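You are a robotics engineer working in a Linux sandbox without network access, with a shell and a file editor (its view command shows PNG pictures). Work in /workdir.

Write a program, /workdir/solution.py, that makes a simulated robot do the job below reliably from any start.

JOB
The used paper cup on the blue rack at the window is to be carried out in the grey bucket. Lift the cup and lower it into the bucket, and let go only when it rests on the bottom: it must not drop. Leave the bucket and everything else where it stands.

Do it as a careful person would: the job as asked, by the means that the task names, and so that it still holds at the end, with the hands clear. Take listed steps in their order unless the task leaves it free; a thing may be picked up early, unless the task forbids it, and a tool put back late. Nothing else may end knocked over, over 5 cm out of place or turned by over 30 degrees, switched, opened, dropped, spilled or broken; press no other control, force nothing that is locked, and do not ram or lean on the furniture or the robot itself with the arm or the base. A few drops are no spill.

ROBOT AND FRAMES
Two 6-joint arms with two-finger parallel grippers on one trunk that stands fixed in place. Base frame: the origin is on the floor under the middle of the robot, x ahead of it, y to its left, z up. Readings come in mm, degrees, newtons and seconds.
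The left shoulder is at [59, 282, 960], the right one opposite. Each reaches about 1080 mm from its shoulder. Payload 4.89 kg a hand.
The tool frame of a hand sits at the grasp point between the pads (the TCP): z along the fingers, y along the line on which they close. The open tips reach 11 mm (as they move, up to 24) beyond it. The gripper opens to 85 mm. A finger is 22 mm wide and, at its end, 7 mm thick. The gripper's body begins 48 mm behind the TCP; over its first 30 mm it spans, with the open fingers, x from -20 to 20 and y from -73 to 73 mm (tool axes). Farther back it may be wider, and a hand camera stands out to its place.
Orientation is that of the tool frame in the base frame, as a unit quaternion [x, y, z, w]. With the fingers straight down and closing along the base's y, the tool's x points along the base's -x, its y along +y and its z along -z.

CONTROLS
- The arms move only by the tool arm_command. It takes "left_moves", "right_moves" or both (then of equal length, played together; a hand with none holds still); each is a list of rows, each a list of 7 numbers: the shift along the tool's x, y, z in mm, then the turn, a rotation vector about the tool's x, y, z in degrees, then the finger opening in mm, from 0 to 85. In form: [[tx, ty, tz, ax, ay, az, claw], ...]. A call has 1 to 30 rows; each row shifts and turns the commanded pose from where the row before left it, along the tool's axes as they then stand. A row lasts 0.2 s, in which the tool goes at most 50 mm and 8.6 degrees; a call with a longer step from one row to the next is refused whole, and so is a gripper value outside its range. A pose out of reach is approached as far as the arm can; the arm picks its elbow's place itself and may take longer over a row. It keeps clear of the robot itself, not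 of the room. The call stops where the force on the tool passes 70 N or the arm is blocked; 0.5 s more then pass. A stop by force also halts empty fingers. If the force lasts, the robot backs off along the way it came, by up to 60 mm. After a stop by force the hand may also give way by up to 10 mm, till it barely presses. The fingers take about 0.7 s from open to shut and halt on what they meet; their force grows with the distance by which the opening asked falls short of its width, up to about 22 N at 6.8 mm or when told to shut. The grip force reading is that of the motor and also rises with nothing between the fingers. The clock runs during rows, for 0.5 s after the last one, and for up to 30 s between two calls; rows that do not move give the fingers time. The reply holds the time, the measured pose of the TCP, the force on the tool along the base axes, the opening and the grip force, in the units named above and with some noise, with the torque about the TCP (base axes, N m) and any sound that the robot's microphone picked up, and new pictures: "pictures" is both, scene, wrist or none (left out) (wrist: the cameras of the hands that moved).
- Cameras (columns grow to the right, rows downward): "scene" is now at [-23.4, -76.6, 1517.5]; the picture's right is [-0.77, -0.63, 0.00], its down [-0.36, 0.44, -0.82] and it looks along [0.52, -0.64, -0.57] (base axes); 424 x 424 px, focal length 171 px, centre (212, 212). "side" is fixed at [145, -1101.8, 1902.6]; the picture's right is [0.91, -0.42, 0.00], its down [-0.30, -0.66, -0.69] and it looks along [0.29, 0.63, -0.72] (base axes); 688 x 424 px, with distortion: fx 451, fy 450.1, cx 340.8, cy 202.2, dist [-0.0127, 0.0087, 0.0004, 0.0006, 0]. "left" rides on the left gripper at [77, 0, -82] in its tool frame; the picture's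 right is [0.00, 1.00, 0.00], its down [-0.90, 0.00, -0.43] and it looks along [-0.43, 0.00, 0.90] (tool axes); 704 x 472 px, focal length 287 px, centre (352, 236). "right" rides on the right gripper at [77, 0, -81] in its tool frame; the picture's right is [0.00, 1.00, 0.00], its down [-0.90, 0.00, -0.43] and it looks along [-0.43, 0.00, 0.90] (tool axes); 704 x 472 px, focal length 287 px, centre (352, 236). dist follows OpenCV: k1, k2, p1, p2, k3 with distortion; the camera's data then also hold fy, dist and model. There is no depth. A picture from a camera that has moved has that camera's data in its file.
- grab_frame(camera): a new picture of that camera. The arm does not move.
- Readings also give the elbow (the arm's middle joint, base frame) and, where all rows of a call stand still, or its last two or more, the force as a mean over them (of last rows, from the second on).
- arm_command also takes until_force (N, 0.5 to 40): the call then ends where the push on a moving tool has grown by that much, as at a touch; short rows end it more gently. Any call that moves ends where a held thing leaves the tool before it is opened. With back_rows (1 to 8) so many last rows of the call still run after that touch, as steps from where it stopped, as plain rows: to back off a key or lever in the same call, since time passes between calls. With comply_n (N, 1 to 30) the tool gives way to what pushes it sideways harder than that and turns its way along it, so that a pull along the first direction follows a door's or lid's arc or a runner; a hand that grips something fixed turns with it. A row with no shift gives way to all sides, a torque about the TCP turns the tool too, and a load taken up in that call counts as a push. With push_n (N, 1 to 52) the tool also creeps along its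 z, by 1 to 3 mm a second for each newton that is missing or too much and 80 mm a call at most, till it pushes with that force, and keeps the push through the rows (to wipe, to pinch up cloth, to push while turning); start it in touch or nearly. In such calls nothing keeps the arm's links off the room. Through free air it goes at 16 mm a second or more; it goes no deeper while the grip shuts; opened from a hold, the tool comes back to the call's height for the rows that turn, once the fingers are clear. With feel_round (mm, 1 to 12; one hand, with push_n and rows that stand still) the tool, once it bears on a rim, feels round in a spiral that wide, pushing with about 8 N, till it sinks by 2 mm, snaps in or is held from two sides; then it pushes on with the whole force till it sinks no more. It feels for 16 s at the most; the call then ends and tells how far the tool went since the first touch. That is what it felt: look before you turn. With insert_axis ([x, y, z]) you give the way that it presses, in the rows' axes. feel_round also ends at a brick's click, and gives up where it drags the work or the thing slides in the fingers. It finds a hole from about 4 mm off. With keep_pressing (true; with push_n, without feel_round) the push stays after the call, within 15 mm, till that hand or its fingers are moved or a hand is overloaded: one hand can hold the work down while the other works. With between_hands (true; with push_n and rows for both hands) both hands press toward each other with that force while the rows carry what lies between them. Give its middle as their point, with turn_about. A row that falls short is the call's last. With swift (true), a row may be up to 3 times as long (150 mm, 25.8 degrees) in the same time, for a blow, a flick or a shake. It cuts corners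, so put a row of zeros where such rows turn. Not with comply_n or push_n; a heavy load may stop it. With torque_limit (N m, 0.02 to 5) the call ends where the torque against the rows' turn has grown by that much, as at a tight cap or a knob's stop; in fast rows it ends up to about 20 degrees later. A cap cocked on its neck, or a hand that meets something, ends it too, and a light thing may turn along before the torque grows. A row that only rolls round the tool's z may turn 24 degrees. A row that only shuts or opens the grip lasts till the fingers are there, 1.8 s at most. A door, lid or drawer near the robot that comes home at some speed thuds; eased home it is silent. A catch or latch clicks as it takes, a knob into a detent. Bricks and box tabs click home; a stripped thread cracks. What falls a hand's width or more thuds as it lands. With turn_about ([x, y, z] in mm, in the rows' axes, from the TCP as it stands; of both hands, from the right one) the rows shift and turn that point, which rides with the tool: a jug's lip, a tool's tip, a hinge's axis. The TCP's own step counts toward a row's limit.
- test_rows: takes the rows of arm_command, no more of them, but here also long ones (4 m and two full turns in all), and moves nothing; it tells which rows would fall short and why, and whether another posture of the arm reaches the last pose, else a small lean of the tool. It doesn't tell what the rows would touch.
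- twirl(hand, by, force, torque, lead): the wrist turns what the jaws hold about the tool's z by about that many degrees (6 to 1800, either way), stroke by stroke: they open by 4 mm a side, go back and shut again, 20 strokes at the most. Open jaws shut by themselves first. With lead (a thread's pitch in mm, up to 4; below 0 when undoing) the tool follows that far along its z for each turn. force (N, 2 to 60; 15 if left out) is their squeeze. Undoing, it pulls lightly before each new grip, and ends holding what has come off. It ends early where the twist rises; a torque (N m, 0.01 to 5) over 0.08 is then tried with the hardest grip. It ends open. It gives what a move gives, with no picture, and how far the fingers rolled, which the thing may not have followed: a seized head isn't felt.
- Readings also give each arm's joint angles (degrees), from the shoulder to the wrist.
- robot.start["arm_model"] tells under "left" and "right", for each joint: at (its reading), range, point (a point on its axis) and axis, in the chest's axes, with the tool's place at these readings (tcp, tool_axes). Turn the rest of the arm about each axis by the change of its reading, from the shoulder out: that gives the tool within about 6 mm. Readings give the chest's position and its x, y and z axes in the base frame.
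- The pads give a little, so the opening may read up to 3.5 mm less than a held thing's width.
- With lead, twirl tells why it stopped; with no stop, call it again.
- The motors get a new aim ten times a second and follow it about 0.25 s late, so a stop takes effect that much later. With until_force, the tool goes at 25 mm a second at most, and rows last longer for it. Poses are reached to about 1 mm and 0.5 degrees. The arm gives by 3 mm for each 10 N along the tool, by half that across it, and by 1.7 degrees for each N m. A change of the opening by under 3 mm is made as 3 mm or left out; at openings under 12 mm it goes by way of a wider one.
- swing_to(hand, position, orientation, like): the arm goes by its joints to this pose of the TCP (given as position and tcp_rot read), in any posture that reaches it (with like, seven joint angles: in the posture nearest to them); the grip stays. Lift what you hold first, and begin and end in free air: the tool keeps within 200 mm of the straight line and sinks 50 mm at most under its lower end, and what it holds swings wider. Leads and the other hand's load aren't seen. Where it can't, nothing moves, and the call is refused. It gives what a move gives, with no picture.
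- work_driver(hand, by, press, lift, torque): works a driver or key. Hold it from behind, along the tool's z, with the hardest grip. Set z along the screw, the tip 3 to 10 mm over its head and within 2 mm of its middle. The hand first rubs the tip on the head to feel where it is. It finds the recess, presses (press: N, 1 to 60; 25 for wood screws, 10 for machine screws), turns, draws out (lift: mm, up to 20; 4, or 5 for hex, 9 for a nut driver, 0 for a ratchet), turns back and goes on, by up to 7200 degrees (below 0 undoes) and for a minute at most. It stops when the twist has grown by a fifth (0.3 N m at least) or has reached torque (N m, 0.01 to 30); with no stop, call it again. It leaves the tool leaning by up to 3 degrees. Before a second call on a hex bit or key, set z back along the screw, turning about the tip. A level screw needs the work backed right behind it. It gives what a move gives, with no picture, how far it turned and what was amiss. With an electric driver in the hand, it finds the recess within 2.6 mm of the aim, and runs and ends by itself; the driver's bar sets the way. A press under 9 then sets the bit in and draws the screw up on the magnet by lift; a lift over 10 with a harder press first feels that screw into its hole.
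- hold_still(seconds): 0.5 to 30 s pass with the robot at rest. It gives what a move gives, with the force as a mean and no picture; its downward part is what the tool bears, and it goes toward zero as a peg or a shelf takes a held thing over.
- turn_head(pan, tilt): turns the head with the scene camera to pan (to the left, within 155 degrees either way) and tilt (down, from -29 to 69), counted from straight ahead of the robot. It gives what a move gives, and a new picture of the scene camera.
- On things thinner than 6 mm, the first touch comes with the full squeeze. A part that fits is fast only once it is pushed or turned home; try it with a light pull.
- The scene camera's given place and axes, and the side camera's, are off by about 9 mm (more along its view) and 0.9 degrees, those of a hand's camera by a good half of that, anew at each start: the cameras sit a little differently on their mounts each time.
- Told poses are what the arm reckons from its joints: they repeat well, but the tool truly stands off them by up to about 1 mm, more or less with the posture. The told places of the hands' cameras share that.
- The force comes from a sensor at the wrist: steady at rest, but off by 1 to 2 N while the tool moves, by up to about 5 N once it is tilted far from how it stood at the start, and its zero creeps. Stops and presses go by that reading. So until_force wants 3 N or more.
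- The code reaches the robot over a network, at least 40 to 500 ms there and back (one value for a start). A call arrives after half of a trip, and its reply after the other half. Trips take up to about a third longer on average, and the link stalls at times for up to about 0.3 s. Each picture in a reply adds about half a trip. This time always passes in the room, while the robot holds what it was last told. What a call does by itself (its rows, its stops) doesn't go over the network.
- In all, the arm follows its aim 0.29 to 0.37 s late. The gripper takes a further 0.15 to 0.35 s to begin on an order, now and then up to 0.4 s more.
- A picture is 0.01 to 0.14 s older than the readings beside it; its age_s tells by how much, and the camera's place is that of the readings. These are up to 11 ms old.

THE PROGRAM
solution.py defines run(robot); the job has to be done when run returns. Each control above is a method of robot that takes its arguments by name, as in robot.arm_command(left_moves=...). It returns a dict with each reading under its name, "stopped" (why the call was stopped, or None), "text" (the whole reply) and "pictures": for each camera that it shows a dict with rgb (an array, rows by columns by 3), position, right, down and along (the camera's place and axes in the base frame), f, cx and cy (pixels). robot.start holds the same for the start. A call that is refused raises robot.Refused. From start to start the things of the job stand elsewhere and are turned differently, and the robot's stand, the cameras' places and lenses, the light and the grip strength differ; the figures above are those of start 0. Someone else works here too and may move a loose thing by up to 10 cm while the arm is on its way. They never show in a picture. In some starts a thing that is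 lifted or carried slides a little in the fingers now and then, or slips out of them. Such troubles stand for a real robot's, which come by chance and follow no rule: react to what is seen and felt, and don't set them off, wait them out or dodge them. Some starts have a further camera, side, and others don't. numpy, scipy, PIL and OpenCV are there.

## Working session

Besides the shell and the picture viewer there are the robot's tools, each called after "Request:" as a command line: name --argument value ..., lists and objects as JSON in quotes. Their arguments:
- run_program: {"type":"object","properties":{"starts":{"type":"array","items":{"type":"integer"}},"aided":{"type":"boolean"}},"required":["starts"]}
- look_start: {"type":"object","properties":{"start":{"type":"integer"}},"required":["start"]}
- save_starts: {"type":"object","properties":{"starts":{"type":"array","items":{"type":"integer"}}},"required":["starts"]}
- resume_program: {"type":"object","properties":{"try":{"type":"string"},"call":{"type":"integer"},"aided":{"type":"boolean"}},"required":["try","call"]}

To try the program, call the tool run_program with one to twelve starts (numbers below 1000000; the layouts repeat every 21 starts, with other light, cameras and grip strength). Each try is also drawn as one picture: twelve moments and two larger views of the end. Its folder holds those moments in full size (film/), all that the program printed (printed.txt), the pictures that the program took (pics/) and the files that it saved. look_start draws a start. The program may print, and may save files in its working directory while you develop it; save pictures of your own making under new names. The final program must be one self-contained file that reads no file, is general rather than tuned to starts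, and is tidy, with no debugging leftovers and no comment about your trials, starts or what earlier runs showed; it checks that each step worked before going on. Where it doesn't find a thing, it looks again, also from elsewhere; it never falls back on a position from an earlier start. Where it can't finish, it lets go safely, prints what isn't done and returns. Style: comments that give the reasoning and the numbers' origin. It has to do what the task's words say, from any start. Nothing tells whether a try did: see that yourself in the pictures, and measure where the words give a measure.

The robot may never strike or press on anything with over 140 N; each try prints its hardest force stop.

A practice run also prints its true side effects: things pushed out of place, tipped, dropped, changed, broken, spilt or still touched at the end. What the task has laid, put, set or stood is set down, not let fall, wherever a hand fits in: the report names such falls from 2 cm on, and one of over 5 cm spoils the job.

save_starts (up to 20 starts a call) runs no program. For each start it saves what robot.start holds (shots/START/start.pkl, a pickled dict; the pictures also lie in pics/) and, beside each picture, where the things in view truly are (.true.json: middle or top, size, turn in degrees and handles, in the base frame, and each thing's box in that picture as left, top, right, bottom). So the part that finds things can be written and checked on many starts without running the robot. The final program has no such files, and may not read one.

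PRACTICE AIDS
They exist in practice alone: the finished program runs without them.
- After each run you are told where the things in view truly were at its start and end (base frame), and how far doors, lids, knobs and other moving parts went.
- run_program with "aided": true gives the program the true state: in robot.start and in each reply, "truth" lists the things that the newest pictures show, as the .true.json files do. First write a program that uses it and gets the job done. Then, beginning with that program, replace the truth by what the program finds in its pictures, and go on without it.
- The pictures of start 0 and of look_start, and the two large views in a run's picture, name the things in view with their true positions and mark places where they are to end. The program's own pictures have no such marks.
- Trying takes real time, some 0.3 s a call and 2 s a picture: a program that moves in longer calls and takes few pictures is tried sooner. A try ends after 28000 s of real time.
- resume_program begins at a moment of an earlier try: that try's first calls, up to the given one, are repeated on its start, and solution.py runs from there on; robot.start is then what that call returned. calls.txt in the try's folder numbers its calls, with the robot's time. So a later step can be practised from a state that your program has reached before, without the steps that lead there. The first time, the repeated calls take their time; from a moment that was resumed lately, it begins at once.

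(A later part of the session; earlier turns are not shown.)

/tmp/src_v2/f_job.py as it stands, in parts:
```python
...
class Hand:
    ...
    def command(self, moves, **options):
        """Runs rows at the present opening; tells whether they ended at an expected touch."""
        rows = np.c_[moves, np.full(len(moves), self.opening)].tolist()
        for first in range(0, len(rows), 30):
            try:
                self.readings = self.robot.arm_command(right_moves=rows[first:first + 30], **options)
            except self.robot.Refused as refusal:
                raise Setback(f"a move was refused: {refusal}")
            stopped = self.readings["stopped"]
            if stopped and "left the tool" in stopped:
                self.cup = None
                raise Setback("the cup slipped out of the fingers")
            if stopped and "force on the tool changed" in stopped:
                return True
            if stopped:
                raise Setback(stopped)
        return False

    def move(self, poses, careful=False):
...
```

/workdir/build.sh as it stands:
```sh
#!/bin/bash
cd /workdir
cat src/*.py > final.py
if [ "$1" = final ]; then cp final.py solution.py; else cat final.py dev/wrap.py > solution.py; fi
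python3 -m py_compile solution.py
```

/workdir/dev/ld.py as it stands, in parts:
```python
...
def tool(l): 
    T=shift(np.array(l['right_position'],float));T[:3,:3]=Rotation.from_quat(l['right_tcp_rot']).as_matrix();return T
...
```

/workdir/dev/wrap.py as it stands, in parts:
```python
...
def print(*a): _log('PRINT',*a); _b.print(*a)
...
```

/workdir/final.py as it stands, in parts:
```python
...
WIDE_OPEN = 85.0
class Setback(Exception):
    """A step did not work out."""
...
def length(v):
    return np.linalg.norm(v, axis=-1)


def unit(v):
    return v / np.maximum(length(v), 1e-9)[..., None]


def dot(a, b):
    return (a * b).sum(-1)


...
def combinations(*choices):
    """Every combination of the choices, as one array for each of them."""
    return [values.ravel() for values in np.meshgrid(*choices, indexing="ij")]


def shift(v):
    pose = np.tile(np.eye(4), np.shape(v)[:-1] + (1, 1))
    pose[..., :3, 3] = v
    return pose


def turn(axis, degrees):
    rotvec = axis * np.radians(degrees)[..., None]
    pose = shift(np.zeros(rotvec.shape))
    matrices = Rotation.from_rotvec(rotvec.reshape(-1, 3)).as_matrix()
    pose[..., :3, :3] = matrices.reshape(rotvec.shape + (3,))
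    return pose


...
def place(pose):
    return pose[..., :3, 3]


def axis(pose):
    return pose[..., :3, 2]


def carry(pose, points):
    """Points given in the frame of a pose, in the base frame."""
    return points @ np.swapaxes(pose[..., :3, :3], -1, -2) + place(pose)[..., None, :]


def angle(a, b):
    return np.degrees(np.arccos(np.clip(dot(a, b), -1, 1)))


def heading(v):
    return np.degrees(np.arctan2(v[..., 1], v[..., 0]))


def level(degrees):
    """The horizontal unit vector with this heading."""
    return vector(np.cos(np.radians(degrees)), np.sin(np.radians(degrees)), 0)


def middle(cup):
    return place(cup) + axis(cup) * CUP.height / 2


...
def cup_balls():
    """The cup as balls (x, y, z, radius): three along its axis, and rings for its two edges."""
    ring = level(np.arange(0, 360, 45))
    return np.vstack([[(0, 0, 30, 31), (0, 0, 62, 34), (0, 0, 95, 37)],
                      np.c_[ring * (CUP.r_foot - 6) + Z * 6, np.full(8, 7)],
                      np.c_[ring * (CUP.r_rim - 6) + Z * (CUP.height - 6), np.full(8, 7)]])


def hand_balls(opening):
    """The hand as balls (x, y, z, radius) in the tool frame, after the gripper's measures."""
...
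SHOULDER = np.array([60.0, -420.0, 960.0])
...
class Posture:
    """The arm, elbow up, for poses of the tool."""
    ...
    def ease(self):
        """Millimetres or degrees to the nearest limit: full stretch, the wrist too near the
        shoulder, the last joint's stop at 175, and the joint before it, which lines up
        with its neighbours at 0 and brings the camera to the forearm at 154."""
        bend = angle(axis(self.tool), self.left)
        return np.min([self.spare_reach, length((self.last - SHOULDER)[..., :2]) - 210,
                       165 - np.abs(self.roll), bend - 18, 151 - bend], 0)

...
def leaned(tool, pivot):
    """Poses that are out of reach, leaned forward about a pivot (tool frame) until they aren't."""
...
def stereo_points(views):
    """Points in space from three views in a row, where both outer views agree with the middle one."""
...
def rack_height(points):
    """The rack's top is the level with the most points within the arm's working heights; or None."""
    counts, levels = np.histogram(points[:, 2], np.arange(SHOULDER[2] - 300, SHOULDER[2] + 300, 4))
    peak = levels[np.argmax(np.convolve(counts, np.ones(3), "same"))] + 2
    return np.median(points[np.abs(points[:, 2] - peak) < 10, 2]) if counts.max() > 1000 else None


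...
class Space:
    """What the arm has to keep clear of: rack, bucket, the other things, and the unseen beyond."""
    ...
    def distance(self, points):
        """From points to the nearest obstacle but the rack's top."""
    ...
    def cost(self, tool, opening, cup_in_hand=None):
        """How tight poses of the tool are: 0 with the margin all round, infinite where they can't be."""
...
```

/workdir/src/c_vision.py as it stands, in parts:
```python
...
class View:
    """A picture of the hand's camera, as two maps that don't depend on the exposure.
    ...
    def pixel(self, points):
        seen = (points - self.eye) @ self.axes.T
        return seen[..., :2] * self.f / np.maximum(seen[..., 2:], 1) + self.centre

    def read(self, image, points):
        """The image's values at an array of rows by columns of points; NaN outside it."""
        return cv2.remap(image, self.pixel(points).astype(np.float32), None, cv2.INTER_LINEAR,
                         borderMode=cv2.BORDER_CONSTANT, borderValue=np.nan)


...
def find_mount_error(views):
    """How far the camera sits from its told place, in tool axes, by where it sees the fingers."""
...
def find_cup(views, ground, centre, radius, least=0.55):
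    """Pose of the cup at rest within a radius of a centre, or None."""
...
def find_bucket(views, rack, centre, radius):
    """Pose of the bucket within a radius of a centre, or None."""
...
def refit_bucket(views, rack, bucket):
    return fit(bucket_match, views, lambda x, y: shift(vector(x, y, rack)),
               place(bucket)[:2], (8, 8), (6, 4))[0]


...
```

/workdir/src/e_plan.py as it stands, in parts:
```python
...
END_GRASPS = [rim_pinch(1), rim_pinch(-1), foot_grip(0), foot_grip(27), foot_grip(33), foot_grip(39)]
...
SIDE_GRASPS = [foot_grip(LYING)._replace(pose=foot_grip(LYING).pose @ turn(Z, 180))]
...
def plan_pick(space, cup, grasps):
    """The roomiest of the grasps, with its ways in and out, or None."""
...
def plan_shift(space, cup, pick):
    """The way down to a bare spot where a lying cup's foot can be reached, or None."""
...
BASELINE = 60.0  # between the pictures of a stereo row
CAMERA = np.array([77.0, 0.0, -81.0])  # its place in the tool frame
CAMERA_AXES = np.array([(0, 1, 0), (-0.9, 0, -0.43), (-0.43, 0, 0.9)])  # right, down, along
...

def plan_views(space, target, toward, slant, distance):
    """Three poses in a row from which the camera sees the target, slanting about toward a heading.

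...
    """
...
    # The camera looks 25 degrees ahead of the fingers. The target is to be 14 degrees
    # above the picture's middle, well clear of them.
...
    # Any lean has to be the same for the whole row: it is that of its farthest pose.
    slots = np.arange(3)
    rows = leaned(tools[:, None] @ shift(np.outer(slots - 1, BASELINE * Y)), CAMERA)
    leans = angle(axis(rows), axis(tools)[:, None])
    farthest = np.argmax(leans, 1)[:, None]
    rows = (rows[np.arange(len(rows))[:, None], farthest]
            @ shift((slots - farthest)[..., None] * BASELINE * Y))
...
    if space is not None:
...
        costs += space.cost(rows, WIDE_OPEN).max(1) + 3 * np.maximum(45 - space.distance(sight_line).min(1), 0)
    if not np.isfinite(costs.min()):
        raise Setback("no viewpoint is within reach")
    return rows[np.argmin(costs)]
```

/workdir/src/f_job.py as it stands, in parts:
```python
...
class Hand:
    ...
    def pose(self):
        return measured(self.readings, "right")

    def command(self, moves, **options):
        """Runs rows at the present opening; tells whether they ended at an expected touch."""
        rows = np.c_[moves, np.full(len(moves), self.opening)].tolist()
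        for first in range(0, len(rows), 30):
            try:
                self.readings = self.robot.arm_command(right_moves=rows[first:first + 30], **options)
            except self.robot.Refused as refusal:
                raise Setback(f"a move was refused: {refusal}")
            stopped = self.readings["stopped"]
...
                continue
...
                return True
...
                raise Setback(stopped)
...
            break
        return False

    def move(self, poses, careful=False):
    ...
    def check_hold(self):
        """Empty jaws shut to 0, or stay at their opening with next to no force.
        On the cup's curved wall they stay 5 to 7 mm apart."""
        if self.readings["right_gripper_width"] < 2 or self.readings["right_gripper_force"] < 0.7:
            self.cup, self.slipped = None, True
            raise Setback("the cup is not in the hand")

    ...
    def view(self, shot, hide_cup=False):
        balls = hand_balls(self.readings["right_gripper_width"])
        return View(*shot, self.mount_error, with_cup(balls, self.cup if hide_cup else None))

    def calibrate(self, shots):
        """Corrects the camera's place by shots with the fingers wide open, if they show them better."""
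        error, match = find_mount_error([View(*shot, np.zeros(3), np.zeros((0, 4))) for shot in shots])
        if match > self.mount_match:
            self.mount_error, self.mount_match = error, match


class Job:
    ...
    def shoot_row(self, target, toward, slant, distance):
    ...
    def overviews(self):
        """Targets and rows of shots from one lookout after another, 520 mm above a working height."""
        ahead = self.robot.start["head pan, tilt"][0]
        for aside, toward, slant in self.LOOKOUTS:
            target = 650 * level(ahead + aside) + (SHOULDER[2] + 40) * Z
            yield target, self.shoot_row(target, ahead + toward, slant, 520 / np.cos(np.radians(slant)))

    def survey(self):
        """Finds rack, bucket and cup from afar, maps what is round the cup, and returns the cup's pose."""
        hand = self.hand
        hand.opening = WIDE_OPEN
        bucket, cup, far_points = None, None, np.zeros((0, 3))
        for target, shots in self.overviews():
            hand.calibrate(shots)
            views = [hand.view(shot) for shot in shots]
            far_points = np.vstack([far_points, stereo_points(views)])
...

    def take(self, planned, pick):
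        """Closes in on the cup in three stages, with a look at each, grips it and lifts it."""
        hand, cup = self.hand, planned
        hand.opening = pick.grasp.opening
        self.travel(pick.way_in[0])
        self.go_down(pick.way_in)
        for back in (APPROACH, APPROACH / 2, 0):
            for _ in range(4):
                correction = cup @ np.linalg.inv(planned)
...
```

```bash
cd /workdir && python3 - <<'E'
import re
p='src/f_job.py';s=open(p).read()
s=s.replace('''            if stopped and "left the tool" in stopped:
                self.cup, self.slipped = None, True
                raise Setback("the cup slipped out of the fingers")
            if stopped and "force on the tool changed" in stopped:
                return True
            if stopped:
                raise Setback(stopped)
        return False
''','''            if not stopped:
                continue
            if "force on the tool changed" in stopped:
                return True
            if "left the tool" not in stopped:
                raise Setback(stopped)
            # A light cup can lose touch with a pad for a moment, so the fingers' readings decide.
            if self.cup is not None:
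                self.check_hold()
                raise Setback("the cup has shifted in the fingers")
            break
        return False
''')
open(p,'w').write(s)
p='src/e_plan.py';s=open(p).read()
i=s.index('def plan_views')
s=s[:i]+'''def plan_views(space, target, toward, slant, distance):
    """Three poses in a row from which the camera sees the target, slanting about toward a heading.

    For a far target the arm needs a greater slant: it brings the camera nearer to the shoulder.
    """
    aside, more = combinations(np.arange(-90, 91, 10), np.arange(0, 25, 4))
    # The camera looks 25 degrees ahead of the fingers. The target is to be 14 degrees
    # above the picture's middle, well clear of them.
    sight = turn(Z, toward + aside) @ turn(Y, 180 - slant - more)
    tools = shift(target - distance * axis(sight)) @ sight @ turn(Y, 25 - 14) @ shift(-CAMERA)
    # Any lean has to be the same for the whole row: it is that of its farthest pose.
    slots = np.arange(3)
    rows = leaned(tools[:, None] @ shift(np.outer(slots - 1, BASELINE * Y)), CAMERA)
    leans = angle(axis(rows), axis(tools)[:, None])
    farthest = np.argmax(leans, 1)[:, None]
    rows = (rows[np.arange(len(rows))[:, None], farthest]
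            @ shift((slots - farthest)[..., None] * BASELINE * Y))
    # The picture ends 39 degrees above its middle: a lean of 12 still leaves the target well in it.
    possible = (Posture(rows).ease().min(1) > 5) & (leans.max(1) <= 12.1)
    costs = np.where(possible, np.abs(aside) + 2 * more + leans.max(1), np.inf)
    if space is not None:
        sight_line = target - np.linspace(0.25, 1, 12)[:, None] * distance * axis(sight)[:, None]
        costs += space.cost(rows, WIDE_OPEN).max(1) + 3 * np.maximum(45 - space.distance(sight_line).min(1), 0)
    if not np.isfinite(costs.min()):
        raise Setback("no viewpoint is within reach")
    return rows[np.argmin(costs)]

'''
open(p,'w').write(s)
E
cat > /tmp/t16.py <<'E'
exec(open('/workdir/dev/ld.py').read())
def rows(folder,n=2):
    start,calls=pickle.load(open(folder+'/rec.pkl','rb'));last=start;shots=[]
    for nm,k,r in calls:
        if nm=='grab_frame': shots.append((r['pictures']['right'],tool(last)));truth=r['truth']
        else: last=r
        if len(shots)==3*n: break
    return start,shots,truth
def px(T,p):
    r=(carry(np.linalg.inv(T),p[None])[0]-CAMERA)@CAMERA_AXES.T
    return np.round(r[:2]/r[2]*287+(352,236)).astype(int)
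def eye(T): return carry(T,CAMERA[None])[0]
for f in sorted(glob.glob('/workdir/runs/01[345]_start*'),key=lambda f:int(f.split('start')[1])):
    start,sh,truth=rows(f)
    e,m=find_mount_error([View(*s,np.zeros(3),np.zeros((0,4))) for s in sh[:3]])
    vs=[View(*s,e,hand_balls(85)) for s in sh[:3]]
    ahead=start['head pan, tilt'][0];target=650*level(ahead)+1000*Z
    P=stereo_points(vs);rack=rack_height(P);b=find_bucket(vs,rack,target,600);cup=find_cup(vs,rack,target,600)
    sp=Space(P,rack,b,cup);c=middle(cup)
    far=plan_views(None,target,ahead,41,520/np.cos(np.radians(41)))
    t=time.time();near=plan_views(sp,c,heading(c-SHOULDER)-25,24,430);t=time.time()-t
    ok=[]
    for aside,toward,slant in Job.LOOKOUTS:
        try: plan_views(sp,650*level(ahead+aside)+1000*Z,ahead+toward,slant,520/np.cos(np.radians(slant)));ok.append(1)
        except Setback: ok.append(0)
    print(f[-8:],'far old',px(sh[1][1],target),'new',px(far[1],target),round(angle(unit(eye(far[1])-target),Z)),'cup',px(far[1],c),'b',px(far[1],place(b)+130*Z),'| near old',px(sh[4][1],c),'new',px(near[1],c),round(angle(unit(eye(near[1])-c),Z)),'cost',sp.cost(near,85.).round(),ok,round(t,2))
E
python3 /tmp/t16.py
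```

```text
3_start0 far old [353 162] new [352 162] 41 cup [391 145] b [316 233] | near old [352 162] new [352 162] 24 cost [0. 0. 0.] [1, 1, 1, 1, 1] 0.02
4_start1 far old [353 163] new [352 162] 41 cup [427 140] b [337 213] | near old [354 163] new [352 162] 24 cost [0. 0. 0.] [1, 1, 1, 1, 1] 0.02
4_start2 far old [352 161] new [352 162] 41 cup [469 149] b [316 197] | near old [277  -8] new [346 148] 32 cost [0. 0. 0.] [1, 1, 1, 1, 1] 0.02
4_start3 far old [353 163] new [352 162] 41 cup [446 129] b [359 246] | near old [349 154] new [349 154] 24 cost [0. 0. 0.] [1, 1, 1, 1, 1] 0.01
4_start4 far old [350 163] new [352 162] 41 cup [449 103] b [304 207] | near old [354 161] new [352 162] 24 cost [0. 0. 0.] [1, 1, 1, 1, 1] 0.02
4_start5 far old [353 162] new [352 162] 41 cup [447 140] b [352 202] | near old [352 161] new [352 162] 24 cost [0. 0. 0.] [1, 1, 1, 1, 1] 0.02
4_start6 far old [342 154] new [342 153] 41 cup [372 129] b [291 219] | near old [339 132] new [340 132] 24 cost [0. 0. 0.] [1, 1, 1, 1, 1] 0.01
4_start7 far old [352 162] new [352 162] 41 cup [465 127] b [344 223] | near old [352 162] new [352 162] 24 cost [0. 0. 0.] [1, 1, 1, 1, 1] 0.02
4_start8 far old [345 159] new [347 158] 41 cup [469 105] b [280 208] | near old [313  66] new [340 133] 28 cost [0. 0. 0.] [1, 1, 1, 1, 1] 0.02
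4_start9 far old [353 162] new [352 162] 41 cup [447 163] b [340 212] | near old [288  17] new [352 162] 32 cost [0. 0. 0.] [1, 1, 1, 1, 1] 0.02
_start10 far old [353 162] new [352 162] 41 cup [462  88] b [302 234] | near old [353 161] new [352 162] 24 cost [0. 0. 0.] [1, 1, 1, 1, 1] 0.01
_start11 far old [353 162] new [352 162] 41 cup [461 147] b [353 257] | near old [352 161] new [352 162] 24 cost [0. 0. 0.] [1, 1, 1, 1, 1] 0.02
_start12 far old [342 154] new [342 154] 41 cup [449 140] b [291 224] | near old [260 -45] new [352 162] 36 cost [0. 0. 0.] [1, 1, 1, 1, 1] 0.02
_start13 far old [352 161] new [352 162] 41 cup [454 159] b [359 251] | near old [352 161] new [352 162] 24 cost [0. 0. 0.] [1, 1, 1, 1, 1] 0.03
_start14 far old [353 162] new [352 162] 41 cup [467 123] b [354 218] | near old [352 162] new [352 162] 24 cost [0. 0. 0.] [1, 1, 1, 1, 1] 0.02
_start15 far old [352 162] new [352 162] 41 cup [425 136] b [306 221] | near old [353 161] new [352 162] 24 cost [0. 0. 0.] [1, 1, 1, 1, 1] 0.02
_start16 far old [352 160] new [352 162] 41 cup [407 130] b [298 239] | near old [353 161] new [352 162] 24 cost [0. 0. 0.] [1, 1, 1, 1, 1] 0.01
_start17 far old [354 160] new [352 162] 41 cup [475 164] b [338 216] | near old [267 -31] new [336 126] 32 cost [0. 0. 0.] [1, 1, 1, 1, 1] 0.03
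_start18 far old [347 158] new [347 158] 41 cup [453 145] b [322 214] | near old [283   2] new [346 148] 32 cost [0. 0. 0.] [1, 1, 1, 1, 1] 0.01
_start19 far old [347 158] new [347 158] 41 cup [492 112] b [283 203] | near old [274 -18] new [340 133] 32 cost [0. 0. 0.] [1, 1, 1, 1, 1] 0.02
_start20 far old [353 163] new [352 162] 41 cup [416 134] b [399 243] | near old [353 161] new [352 162] 24 cost [0. 0. 0.] [1, 1, 1, 1, 1] 0.02
_start21 far old [353 162] new [352 162] 41 cup [385 148] b [309 235] | near old [353 160] new [352 162] 24 cost [0. 0. 0.] [1, 1, 1, 1, 1] 0.02
_start42 far old [354 164] new [352 162] 41 cup [357 149] b [279 231] | near old [352 161] new [352 162] 24 cost [0. 0. 0.] [1, 1, 1, 1, 1] 0.04
```

```bash
cd /workdir && cat > /tmp/t17.py <<'E'
exec(open('/workdir/dev/ld.py').read())
sel=[int(a) for a in sys.argv[1:]]
def rows(folder,n=2):
    start,calls=pickle.load(open(folder+'/rec.pkl','rb'));last=start;shots=[]
    for nm,k,r in calls:
        if nm=='grab_frame': shots.append((r['pictures']['right'],tool(last)));truth=r['truth']
        else: last=r
        if len(shots)==3*n: break
    return start,shots,truth
for f in sorted(glob.glob('/workdir/runs/01[345]_start*'),key=lambda f:int(f.split('start')[1])):
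    if sel and int(f.split('start')[1]) not in sel: continue
    start,sh,truth=rows(f)
    e,m=find_mount_error([View(*s,np.zeros(3),np.zeros((0,4))) for s in sh[:3]])
    vs=[View(*s,e,hand_balls(85)) for s in sh]
    ahead=start['head pan, tilt'][0];target=650*level(ahead)+1000*Z
    P=stereo_points(vs[:3]);rack=rack_height(P);b=find_bucket(vs[:3],rack,target,600);cup=find_cup(vs[:3],rack,target,600)
    P2=stereo_points(vs[3:])
    if len(P2) and vs[4].pixel(middle(cup))[1]>100: P=np.vstack([P2,P[length((P-middle(cup))[:,:2])>220]])
    sp=Space(P,rack,b,cup);txt=''
    for d,h in [(0,0)]+[(r,h) for r in (50,100) for h in range(0,360,45)]:
        c=shift(d*level(h))@cup;B=cup_balls()
        gap=(sp.distance(carry(c,B[:,:3]))-B[:,3]).min()
        if gap<0 or dot(middle(c)-SHOULDER,sp.edge_normal)<sp.edge_distance+25: txt+=' -';continue
        try: plan_views(sp,middle(c),heading(middle(c)-SHOULDER)-25,24,430)
        except Setback: txt+=' NOVIEW';continue
        p=plan_pick(sp,c,END_GRASPS)
        if p is None:
            s=plan_pick(sp,c,SIDE_GRASPS)
            txt+=f' NONE({d},{h},gap{gap:.0f},side {s is not None and (plan_shift(sp,c,s) is not None)})'
        else: txt+=f' {p.cost:.0f}'
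    print(f[-8:],middle(cup)[:2].round(),txt,flush=True)
E
python3 /tmp/t17.py
```

```text
3_start0 [ 453. -418.]  - - - - 3174 3091 - - - - - NONE(100,90,gap6,side False) NONE(100,135,gap44,side True) 2976 - - -
4_start1 [583. -13.]  2 3 3 6 6 - 3 72 85 25 4 2 - - - - -
4_start2 [602. 200.]  108 - - - - 7 1 17 - - - - - - - 6 125
4_start3 [564.  88.]  1 3 0 2 - - - 5 5 21 252 69 - - - 3 2
4_start4 [497. 131.]  1 2 1 4 - - - 1 3 1 6 13 - - - 5 7
4_start5 [593. -10.]  58 - 5 5 6 4 48 1144 - 165 - 25 - - - - -
4_start6 [549. 112.]  3 6 3 0 1 0 0 6 8 68 40 8 5 3 1 6 712
4_start7 [569.  60.]  3 5 2 0 - - - 4 4 12 160 1 - - - 1 1
4_start8 [500. 216.]  66 - - - - 2 5 3 26 - - 148 - - - 0 24
4_start9 [645. 146.]  161 - 242 50 33 3 30 - - - - - - 1 15 NONE(100,270,gap3,side False) -
_start10 [474. 148.]  3 0 3 5 4 - 4 0 1 24 - 79 - - - 0 1
_start11 [621.   0.]  1 1 2 5 5 4 0 1 1 3 - 3 2 - 1 3 2
_start12 [582. 239.]  54 - - - - - 7 164 - - - - - - - 2 183
_start13 [ 624. -186.]  1 0 3 6 5 3 0 4 3 1 268 9 4 - 4 7 7
_start14 [566.  49.]  7 5 3 0 - - - 4 3 11 173 89 - - - 29 46
_start15 [568. -49.]  0 2 1 4 - - - 4 4 69 116 168 - - - 15 7
_start16 [540.  -9.]  - - - - - - - - - 161 21 - - - - - 84
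_start17 [665. 165.]  133 - - - 214 3 18 24 273 - - - - - 6 24 126
_start18 [597. 205.]  21 206 - 168 24 8 0 13 139 NONE(100,0,gap1,side False) - - - - - 6 196
_start19 [512. 283.]  106 68 - - - - - - - - - - - - - 3 33
_start20 [ 551. -124.]  4 7 2 1 - - - 5 5 51 3 3 - - - 1 45
_start21 [ 454. -419.]  3629 - - - 3044 - - 4397 - - - - 3410 3019 - - -
_start42 [ 440. -416.]  3267 - - - 2977 3004 3099 3563 - - - NONE(100,90,gap13,side False) 3277 2960 3221 - -
```

```bash
cd /workdir && python3 - <<'E'
p='src/f_job.py';s=open(p).read()
i=s.index('    def survey(self):');j=s.index('    def take(self')
s=s[:i]+'''    def look_from_afar(self):
        """Finds rack, bucket and cup roughly: the cup's pose, the points seen, and a view of the bucket."""
        hand = self.hand
        bucket, cup, points = None, None, np.zeros((0, 3))
        for target, shots in self.overviews():
            hand.calibrate(shots)
            views = [hand.view(shot) for shot in shots]
            points = np.vstack([points, stereo_points(views)])
            rack = rack_height(points)
            if rack is not None and bucket is None:
                bucket, bucket_view = find_bucket(views, rack, target, 600), views[1]
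            if rack is not None and cup is None:
                cup = find_cup(views, rack, target, 600)
            if bucket is not None:
                self.space = Space(points, rack, bucket, cup)
                if cup is not None:
                    return cup, points, bucket_view
        raise Setback("the bucket is not in sight" if bucket is None else "the cup is not in sight")

    def survey(self):
        """Finds the cup, maps what is round it from close by, and returns its pose."""
        self.hand.opening = WIDE_OPEN
        rough, far_points, bucket_view = self.look_from_afar()
        spot, rack = middle(rough), self.space.rack
        # The first heading is that of the arm's own plane, where it reaches farthest.
        for aside in (-25, 15, -65):
            shots = self.shoot_row(spot, heading(spot - SHOULDER) + aside, 24, 430)
            views = [self.hand.view(shot) for shot in shots]
            points = stereo_points(views)
            # From this close a carton's top may fill more of the picture than the rack's.
            near_rack = (length(points - spot) < 300) & (np.abs(points[:, 2] - rack) < 30)
            rack = rack_height(points[near_rack]) or rack
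            # It may have been moved by 100 mm in the meantime.
            cup = find_cup(views, rack, spot, 150)
            if cup is not None:
                break
        else:
            raise Setback("the cup is not where it seemed to be")
        bucket = refit_bucket([bucket_view, *views], rack, self.space.bucket)
        # Near the cup only the closer, finer points count.
        points = np.vstack([points, far_points[length((far_points - middle(cup))[:, :2]) > 220]])
        self.space = Space(points, rack, bucket, cup)
        return cup

'''+s[j:]
open(p,'w').write(s)
E
./build.sh
```

```text
(no output)
```

Request:
run_program --starts '[12,17,19,63,105,126,147,168,189,210]' --aided true

```text
start 12: the program ran to its end; ended at 77 s after 40 calls; force stops 0; side effects: none; picture: runs/017_start12/film.png
truly, at the start (base frame, mm): paper cup middle [579.0, 238.0, 1036.0], turned -70.0 degrees; bucket middle [778.0, -107.0, 1102.0], turned -39.0 degrees; bucket handle middle [695.0, -211.0, 1208.0], turned to 93.0 degrees (shut 93.0, open -93.0)
truly, at the end (base frame, mm): paper cup middle [799.0, -89.0, 1040.0], turned -69.0 degrees; bucket middle [778.0, -107.0, 1102.0], turned -39.0 degrees; bucket handle middle [695.0, -211.0, 1208.0], turned to 93.0 degrees (shut 93.0, open -93.0)
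truly, parts that move: bucket handle turns from 93 (shut) to -93 (open) degrees: 93 at the start, 93 to 93 on the way, 93 at the end
The cup rests on the bottom of the bucket.

start 17: the program ran to its end; ended at 91 s after 40 calls; force stops 0; side effects: none; picture: runs/017_start17/film.png
truly, at the start (base frame, mm): paper cup middle [665.0, 164.0, 1036.0], turned -171.0 degrees; bucket middle [718.0, -146.0, 1102.0], turned -145.0 degrees; bucket handle middle [642.0, -37.0, 1208.0], turned to 93.0 degrees (shut 93.0, open -93.0)
truly, at the end (base frame, mm): paper cup middle [736.0, -132.0, 1040.0], turned -170.0 degrees; bucket middle [718.0, -146.0, 1102.0], turned -145.0 degrees; bucket handle middle [642.0, -37.0, 1208.0], turned to 93.0 degrees (shut 93.0, open -93.0)
truly, parts that move: bucket handle turns from 93 (shut) to -93 (open) degrees: 93 at the start, 93 to 93 on the way, 93 at the end
The cup rests on the bottom of the bucket.

start 19: the program ran to its end; ended at 100 s after 57 calls; force stops 0; side effects: none; picture: runs/017_start19/film.png
truly, at the start (base frame, mm): paper cup middle [508.0, 280.0, 1036.0], turned 31.0 degrees; bucket middle [695.0, -129.0, 1102.0], turned 26.0 degrees
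truly, at the end (base frame, mm): paper cup middle [715.0, -113.0, 1040.0], turned 17.0 degrees; bucket middle [695.0, -129.0, 1102.0], turned 26.0 degrees; bucket handle middle [754.0, -248.0, 1208.0], turned to 93.0 degrees (shut 93.0, open -93.0)
truly, parts that move: bucket handle turns from 93 (shut) to -93 (open) degrees: 93 at the start, 93 to 93 on the way, 93 at the end
Setback: the cup has been moved.
The cup rests on the bottom of the bucket.

start 63: the program ran to its end; ended at 91 s after 40 calls; force stops 0; side effects: none; picture: runs/017_start63/film.png
truly, at the start (base frame, mm): paper cup middle [448.0, -416.0, 1005.0], turned 21.0 degrees; bucket middle [441.0, -686.0, 1102.0], turned 61.0 degrees; oil filter middle [706.0, -15.0, 1018.0], turned -135.0 degrees
truly, at the end (base frame, mm): paper cup middle [409.0, -693.0, 1040.0], turned 129.0 degrees; bucket middle [441.0, -686.0, 1102.0], turned 61.0 degrees; bucket handle middle [558.0, -750.0, 1208.0], turned to 93.0 degrees (shut 93.0, open -93.0); water pump box middle [762.0, -496.0, 1225.0], turned -138.0 degrees
truly, parts that move: bucket handle turns from 93 (shut) to -93 (open) degrees: 93 at the start, 93 to 93 on the way, 93 at the end
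The cup rests on the bottom of the bucket.

start 105: the program ran to its end; ended at 90 s after 40 calls; force stops 0; side effects: none; picture: runs/017_start105/film.png
truly, at the start (base frame, mm): paper cup middle [448.0, -416.0, 1005.0], turned 21.0 degrees; bucket middle [441.0, -686.0, 1102.0], turned 61.0 degrees; bucket handle middle [558.0, -750.0, 1208.0], turned to 93.0 degrees (shut 93.0, open -93.0); water pump box middle [762.0, -496.0, 1225.0], turned -138.0 degrees; oil filter middle [706.0, -15.0, 1018.0], turned -135.0 degrees; belt tensioner box middle [563.0, -413.0, 1030.0], turned -147.0 degrees; water pump box middle [762.0, -496.0, 1055.0], turned -147.0 degrees
truly, at the end (base frame, mm): paper cup middle [470.0, -663.0, 1040.0], turned -28.0 degrees; bucket middle [441.0, -686.0, 1102.0], turned 61.0 degrees; bucket handle middle [558.0, -750.0, 1208.0], turned to 93.0 degrees (shut 93.0, open -93.0); water pump box middle [762.0, -496.0, 1225.0], turned -138.0 degrees
truly, parts that move: bucket handle turns from 93 (shut) to -93 (open) degrees: 93 at the start, 93 to 93 on the way, 93 at the end
The cup rests on the bottom of the bucket.

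start 126: the program ran to its end; ended at 96 s after 40 calls; force stops 0; side effects: none; picture: runs/017_start126/film.png
truly, at the start (base frame, mm): paper cup middle [448.0, -416.0, 1005.0], turned 21.0 degrees; bucket middle [441.0, -686.0, 1102.0], turned 61.0 degrees; oil filter middle [706.0, -15.0, 1018.0], turned -135.0 degrees
truly, at the end (base frame, mm): paper cup middle [404.0, -694.0, 1040.0], turned 131.0 degrees; bucket middle [441.0, -686.0, 1102.0], turned 61.0 degrees; bucket handle middle [558.0, -750.0, 1208.0], turned to 93.0 degrees (shut 93.0, open -93.0); water pump box middle [762.0, -496.0, 1225.0], turned -138.0 degrees
truly, parts that move: bucket handle turns from 93 (shut) to -93 (open) degrees: 93 at the start, 93 to 93 on the way, 93 at the end
The cup rests on the bottom of the bucket.

start 147: the program ran to its end; ended at 107 s after 40 calls; force stops 0; side effects: none; picture: runs/017_start147/film.png
truly, at the start (base frame, mm): paper cup middle [448.0, -416.0, 1005.0], turned 21.0 degrees; bucket middle [441.0, -686.0, 1102.0], turned 61.0 degrees; bucket handle middle [558.0, -750.0, 1208.0], turned to 93.0 degrees (shut 93.0, open -93.0); water pump box middle [762.0, -496.0, 1225.0], turned -138.0 degrees; oil filter middle [706.0, -15.0, 1018.0], turned -135.0 degrees
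truly, at the end (base frame, mm): paper cup middle [411.0, -689.0, 1040.0], turned 131.0 degrees; bucket middle [441.0, -686.0, 1102.0], turned 61.0 degrees; bucket handle middle [558.0, -750.0, 1208.0], turned to 93.0 degrees (shut 93.0, open -93.0); water pump box middle [762.0, -496.0, 1225.0], turned -138.0 degrees
truly, parts that move: bucket handle turns from 93 (shut) to -93 (open) degrees: 93 at the start, 93 to 93 on the way, 93 at the end
The cup rests on the bottom of the bucket.

start 168: the program ran to its end; ended at 100 s after 43 calls; force stops 0; side effects: none; picture: runs/017_start168/film.png
truly, at the start (base frame, mm): paper cup middle [448.0, -416.0, 1005.0], turned 21.0 degrees; bucket middle [441.0, -686.0, 1102.0], turned 61.0 degrees; oil filter middle [706.0, -15.0, 1018.0], turned -135.0 degrees; bucket handle middle [558.0, -750.0, 1208.0], turned to 93.0 degrees (shut 93.0, open -93.0); belt tensioner box middle [563.0, -413.0, 1030.0], turned -147.0 degrees
truly, at the end (base frame, mm): paper cup middle [408.0, -698.0, 1040.0], turned 139.0 degrees; bucket middle [441.0, -686.0, 1102.0], turned 61.0 degrees; bucket handle middle [558.0, -750.0, 1208.0], turned to 93.0 degrees (shut 93.0, open -93.0); water pump box middle [762.0, -496.0, 1225.0], turned -138.0 degrees
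truly, parts that move: bucket handle turns from 93 (shut) to -93 (open) degrees: 93 at the start, 93 to 93 on the way, 93 at the end
The cup rests on the bottom of the bucket.

start 189: the program ran to its end; ended at 99 s after 40 calls; force stops 0; side effects: none; picture: runs/017_start189/film.png
truly, at the start (base frame, mm): paper cup middle [448.0, -416.0, 1005.0], turned 21.0 degrees; bucket middle [441.0, -686.0, 1102.0], turned 61.0 degrees; oil filter middle [706.0, -15.0, 1018.0], turned -135.0 degrees
truly, at the end (base frame, mm): paper cup middle [408.0, -701.0, 1040.0], turned 133.0 degrees; bucket middle [441.0, -686.0, 1102.0], turned 61.0 degrees; bucket handle middle [558.0, -750.0, 1208.0], turned to 93.0 degrees (shut 93.0, open -93.0); water pump box middle [762.0, -496.0, 1225.0], turned -138.0 degrees
truly, parts that move: bucket handle turns from 93 (shut) to -93 (open) degrees: 93 at the start, 93 to 93 on the way, 93 at the end
The cup rests on the bottom of the bucket.

start 210: the program ran to its end; ended at 97 s after 40 calls; force stops 0; side effects: none; picture: runs/017_start210/film.png
truly, at the start (base frame, mm): paper cup middle [448.0, -416.0, 1005.0], turned 21.0 degrees; bucket middle [441.0, -686.0, 1102.0], turned 61.0 degrees; oil filter middle [706.0, -15.0, 1018.0], turned -135.0 degrees
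truly, at the end (base frame, mm): paper cup middle [409.0, -695.0, 1040.0], turned 134.0 degrees; bucket middle [441.0, -686.0, 1102.0], turned 61.0 degrees; bucket handle middle [558.0, -750.0, 1208.0], turned to 93.0 degrees (shut 93.0, open -93.0); water pump box middle [762.0, -496.0, 1225.0], turned -138.0 degrees
truly, parts that move: bucket handle turns from 93 (shut) to -93 (open) degrees: 93 at the start, 93 to 93 on the way, 93 at the end
The cup rests on the bottom of the bucket.
```

View /workdir/runs/017_start105/film.png

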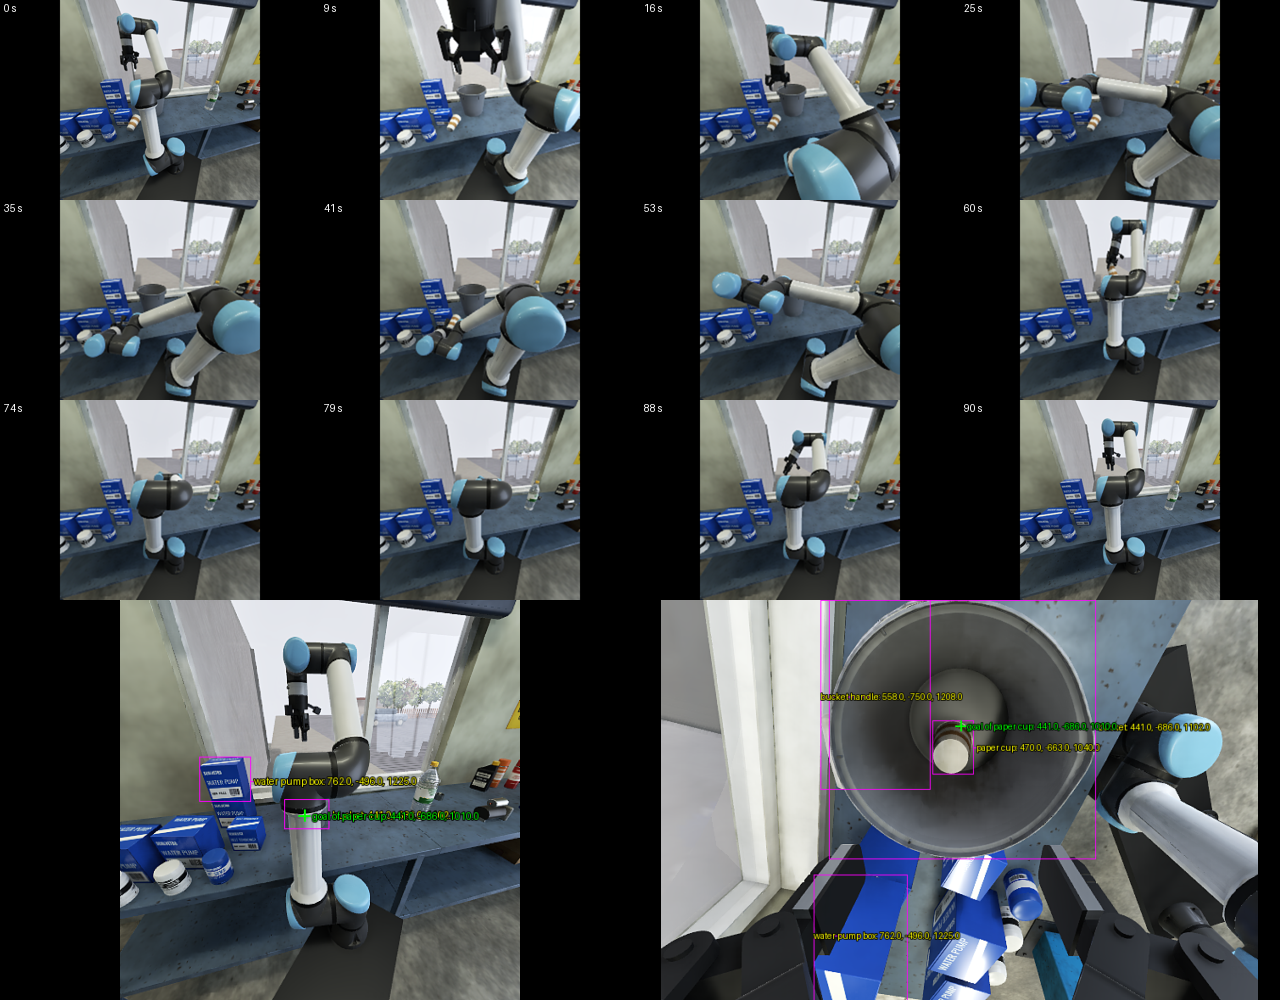

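View /workdir/runs/017_start19/film.png

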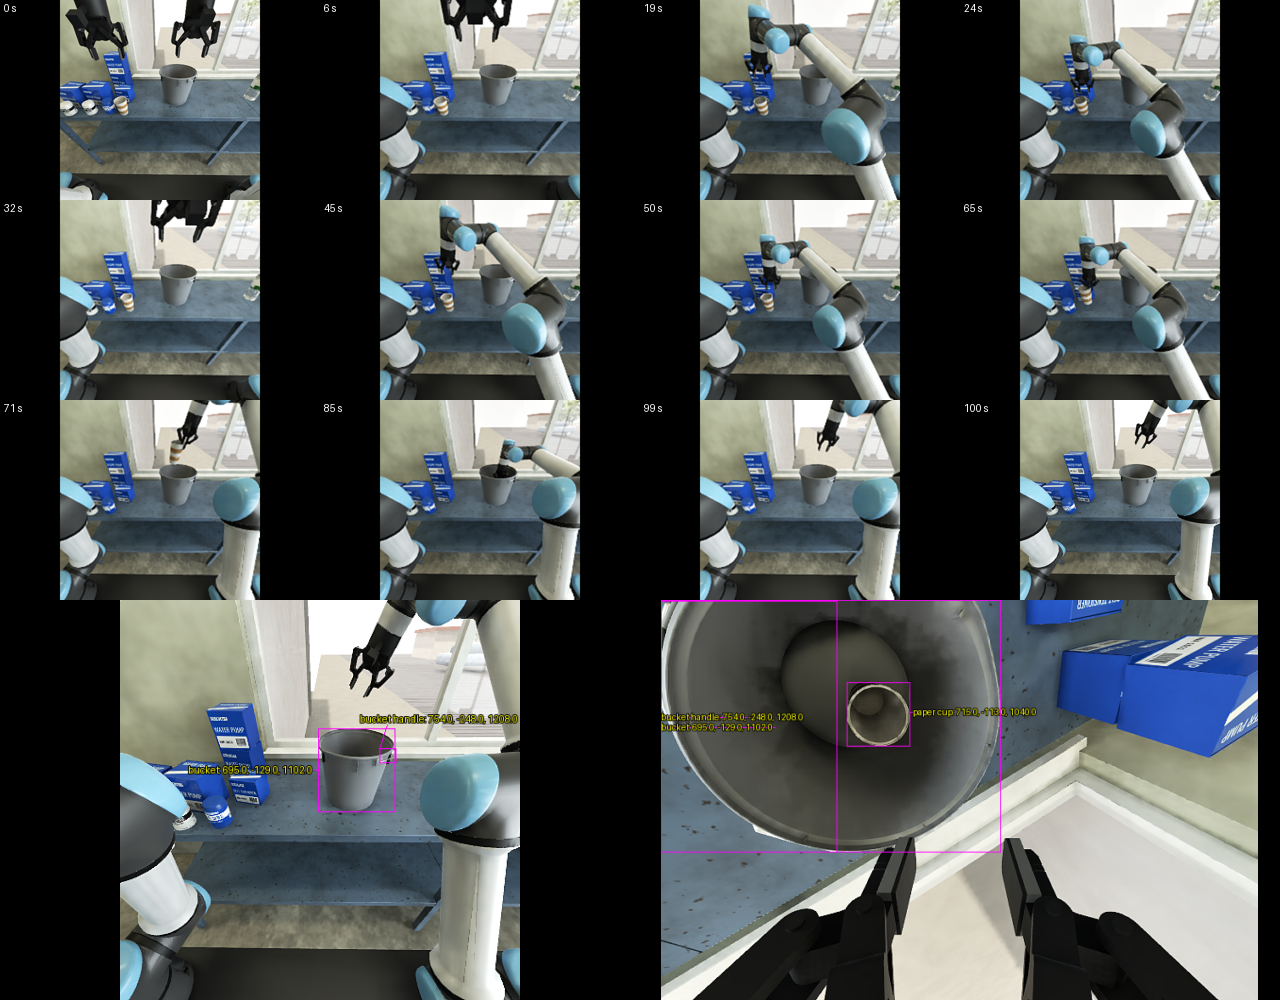

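```bash
cd /workdir && for r in runs/017_start*; do echo == $r; grep -E "set_down>command|plan_descent|left the tool|False" $r/log.txt | cut -c1-165; done
```

```text
== runs/017_start105
    plan_descent z [ 35.   41.7 -83.9] roll -115 at [ 478.4 -649.6 1085.2] cup [30. 30. 74.] tilt 174 cost [  0.   0.   0.   0.   0.   0.   0.  12. 187.] 0.5s
  #33 79.0 set_down>command>f 30 [477.4, -649.4, 1082.9] F [0.6, 1.2, 0.2] w 57.2 3.6 q [-61, -4, 0, 105, 87, 60, -115] stopped in row 22 (right hand): the force on 
  #34 80.2 set_down>command>f 10 [477.4, -649.3, 1082.4] F [0.5, 0.7, 0.4] w 57.2 3.1 q [-61, -4, 0, 105, 88, 60, -115] stopped in row 3 (right hand): the force on t
  #35 81.1 set_down>command>f 1 [477.3, -649.4, 1082.1] F [0.3, 0.4, 2.1] w 57.5 3.9 q [-62, -4, 0, 105, 88, 60, -115] 
== runs/017_start12
    plan_descent z [  0.   12.2 -99.3] roll 10 at [ 798.4 -126.4 1097.2] cup [15. 15. 70.] tilt 0 cost [ 0.  0.  0.  0.  0.  0.  0.  0. 10.] 0.1s
  #33 64.5 set_down>command>f 30 [798.3, -126.2, 1097.7] F [-0.3, 0.8, 1.0] w 6.3 40.0 q [10, 42, 0, 39, 82, 83, 10] stopped in row 22 (right hand): the force on the
  #34 65.7 set_down>command>f 12 [798.3, -126.2, 1098.0] F [0.0, 1.0, 1.3] w 6.7 40.2 q [10, 42, 0, 39, 82, 83, 10] stopped in row 3 (right hand): the force on the t
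  #35 66.7 set_down>command>f 1 [798.5, -125.7, 1097.8] F [0.2, 0.2, 2.9] w 6.7 39.8 q [10, 42, 0, 38, 82, 83, 10] 
== runs/017_start126
    plan_descent z [-47.2 -27.2 -83.9] roll 112 at [ 395.2 -704.4 1086.5] cup [-45. -15.  74.] tilt 174 cost [  0.   0.   0.   0.   0.   0.   0.  20. 205.] 0.2s
  #33 84.4 set_down>command>f 30 [394.7, -705.0, 1084.9] F [0.2, -1.4, -1.7] w 57.6 3.1 q [-42, 0, 0, 102, 90, 121, 111] stopped in row 22 (right hand): the force on
  #34 85.7 set_down>command>f 11 [394.6, -704.6, 1084.0] F [0.2, -1.3, -1.2] w 57.6 3.5 q [-42, 0, 0, 102, 90, 121, 111] stopped in row 3 (right hand): the force on 
  #35 86.8 set_down>command>f 1 [394.7, -704.7, 1084.1] F [0.1, -1.4, -1.4] w 57.6 3.5 q [-42, 0, 0, 102, 90, 121, 111] 
== runs/017_start147
    plan_descent z [-47.2 -27.2 -83.9] roll 113 at [ 400.5 -701.4 1084.4] cup [-45. -15.  74.] tilt 174 cost [  0.   0.   0.   0.   0.   0.   0.  20. 194.] 0.2s
  #33 93.5 set_down>command>f 30 [399.9, -702.0, 1082.8] F [-0.5, 0.3, -1.1] w 57.5 3.3 q [-41, 0, 0, 101, 90, 121, 112] stopped in row 22 (right hand): the force on
  #34 95.0 set_down>command>f 11 [399.9, -701.9, 1082.4] F [-0.5, -0.1, -1.0] w 57.5 3.2 q [-41, 0, 0, 101, 90, 121, 112] stopped in row 3 (right hand): the force on
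  #35 96.2 set_down>command>f 1 [400.2, -701.8, 1081.9] F [-0.3, -0.2, 0.6] w 57.5 3.7 q [-41, 0, 0, 101, 90, 121, 112] 
== runs/017_start168
  #24 47.8 grip>command>f 3 [435.3, -380.2, 998.7] F [0.6, 3.7, -0.5] w 58.5 9.4 q [16, -4, 0, 142, 157, 146, -95] stopped in row 3 (right hand): the held thing left
    plan_descent z [-47.2 -27.2 -83.9] roll 112 at [ 399.9 -706.5 1085.1] cup [-45. -15.  74.] tilt 174 cost [  0.   0.   0.   0.   0.   0.   0.  20. 202.] 0.2s
  #36 88.2 set_down>command>f 30 [400.4, -706.3, 1086.7] F [-2.9, 0.5, -1.2] w 57.4 3.3 q [-41, 1, 0, 100, 89, 121, 112] stopped in row 20 (right hand): the force on
  #37 89.4 set_down>command>f 12 [399.7, -706.8, 1086.1] F [-3.5, 0.3, -0.9] w 57.4 3.2 q [-41, 1, 0, 100, 89, 121, 112] stopped in row 3 (right hand): the force on 
  #38 90.5 set_down>command>f 1 [399.8, -706.8, 1085.6] F [-3.4, 0.9, -0.2] w 57.4 2.9 q [-41, 0, 0, 101, 90, 121, 112] 
== runs/017_start17
    plan_descent z [  0.   12.2 -99.3] roll 7 at [ 737.4 -168.4 1091.9] cup [15. 15. 70.] tilt 0 cost [ 0.  0.  0.  0.  0.  0.  0.  0. 10.] 0.2s
  #33 76.7 set_down>command>f 30 [736.6, -168.0, 1091.9] F [0.0, 0.3, 1.0] w 6.4 30.3 q [7, 29, 0, 61, 91, 83, 8] stopped in row 22 (right hand): the force on the to
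  #34 78.2 set_down>command>f 11 [736.5, -168.1, 1092.0] F [0.0, 0.0, 0.8] w 6.4 30.1 q [7, 29, 0, 61, 91, 83, 8] stopped in row 3 (right hand): the force on the too
  #35 79.5 set_down>command>f 1 [736.4, -168.2, 1091.9] F [-0.1, -0.8, 2.8] w 6.4 29.7 q [7, 29, 0, 61, 91, 83, 8] 
== runs/017_start189
    plan_descent z [-47.2 -27.2 -83.9] roll 111 at [ 397.5 -710.3 1085.4] cup [-45. -15.  74.] tilt 174 cost [  0.   0.   0.   0.   0.   0.   0.  20. 212.] 0.4s
  #33 86.7 set_down>command>f 30 [396.8, -710.4, 1082.8] F [-1.1, 0.5, 0.3] w 58.0 3.0 q [-42, 0, 0, 101, 90, 121, 111] stopped in row 22 (right hand): the force on 
  #34 87.9 set_down>command>f 10 [396.8, -710.4, 1082.5] F [-1.4, 0.3, 0.5] w 58.0 3.3 q [-42, 0, 0, 101, 90, 121, 111] stopped in row 3 (right hand): the force on t
  #35 88.9 set_down>command>f 1 [397.1, -710.1, 1082.1] F [-1.2, 0.4, 2.1] w 58.0 2.9 q [-42, 0, 0, 101, 90, 121, 111] 
== runs/017_start19
    plan_descent z [  0.   12.2 -99.3] roll 9 at [ 714.6 -149.6 1092.9] cup [15. 15. 70.] tilt 0 cost [ 0.  0.  0.  0.  0.  0.  0.  0. 10.] 0.2s
  #50 89.2 set_down>command>f 30 [715.4, -149.9, 1094.5] F [-0.3, 0.3, 2.1] w 6.5 43.5 q [9, 27, 0, 64, 92, 83, 9] stopped in row 20 (right hand): the force on the t
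  #51 90.3 set_down>command>f 12 [715.3, -149.9, 1094.4] F [-0.2, -0.1, 2.0] w 6.5 43.6 q [9, 27, 0, 64, 92, 83, 9] stopped in row 3 (right hand): the force on the t
  #52 91.3 set_down>command>f 1 [715.2, -149.6, 1094.3] F [0.3, -0.7, 3.2] w 6.5 43.7 q [9, 27, 0, 64, 92, 83, 9] 
== runs/017_start210
    plan_descent z [-47.2 -27.2 -83.9] roll 112 at [ 396.9 -707.9 1086.4] cup [-45. -15.  74.] tilt 174 cost [  0.   0.   0.   0.   0.   0.   0.  20. 209.] 0.3s
  #33 84.6 set_down>command>f 30 [397.8, -707.0, 1082.4] F [-1.5, -0.5, 0.3] w 57.6 3.1 q [-42, 0, 0, 101, 90, 121, 112] stopped in row 23 (right hand): the force on
  #34 85.8 set_down>command>f 10 [397.9, -706.9, 1082.1] F [-1.2, -0.6, 0.4] w 57.6 3.0 q [-42, 0, 0, 101, 90, 121, 112] stopped in row 2 (right hand): the force on 
  #35 86.8 set_down>command>f 1 [398.0, -706.8, 1081.9] F [-1.4, -0.4, 2.3] w 57.6 4.0 q [-42, 0, 0, 101, 90, 121, 112] 
== runs/017_start63
    plan_descent z [-49.5 -28.6 -82.1] roll 116 at [ 401.8 -698.3 1096.2] cup [-45. -15.  74.] tilt 174 cost [  0.   0.   0.   0.   0.   7.  38. 120. 468.] 0.2s
  #33 80.2 set_down>command>f 30 [402.2, -696.9, 1083.2] F [2.5, -1.3, -1.4] w 55.4 5.2 q [-40, 1, 0, 101, 88, 122, 116] stopped in row 27 (right hand): the force on
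  #34 81.4 set_down>command>f 5 [402.3, -696.9, 1083.0] F [2.5, -0.8, -1.4] w 55.4 4.8 q [-40, 1, 0, 101, 88, 122, 116] stopped in row 3 (right hand): the force on t
  #35 82.2 set_down>command>f 1 [402.5, -696.7, 1082.7] F [3.1, -0.9, 0.4] w 55.4 5.3 q [-40, 1, 0, 101, 88, 122, 116] 
```

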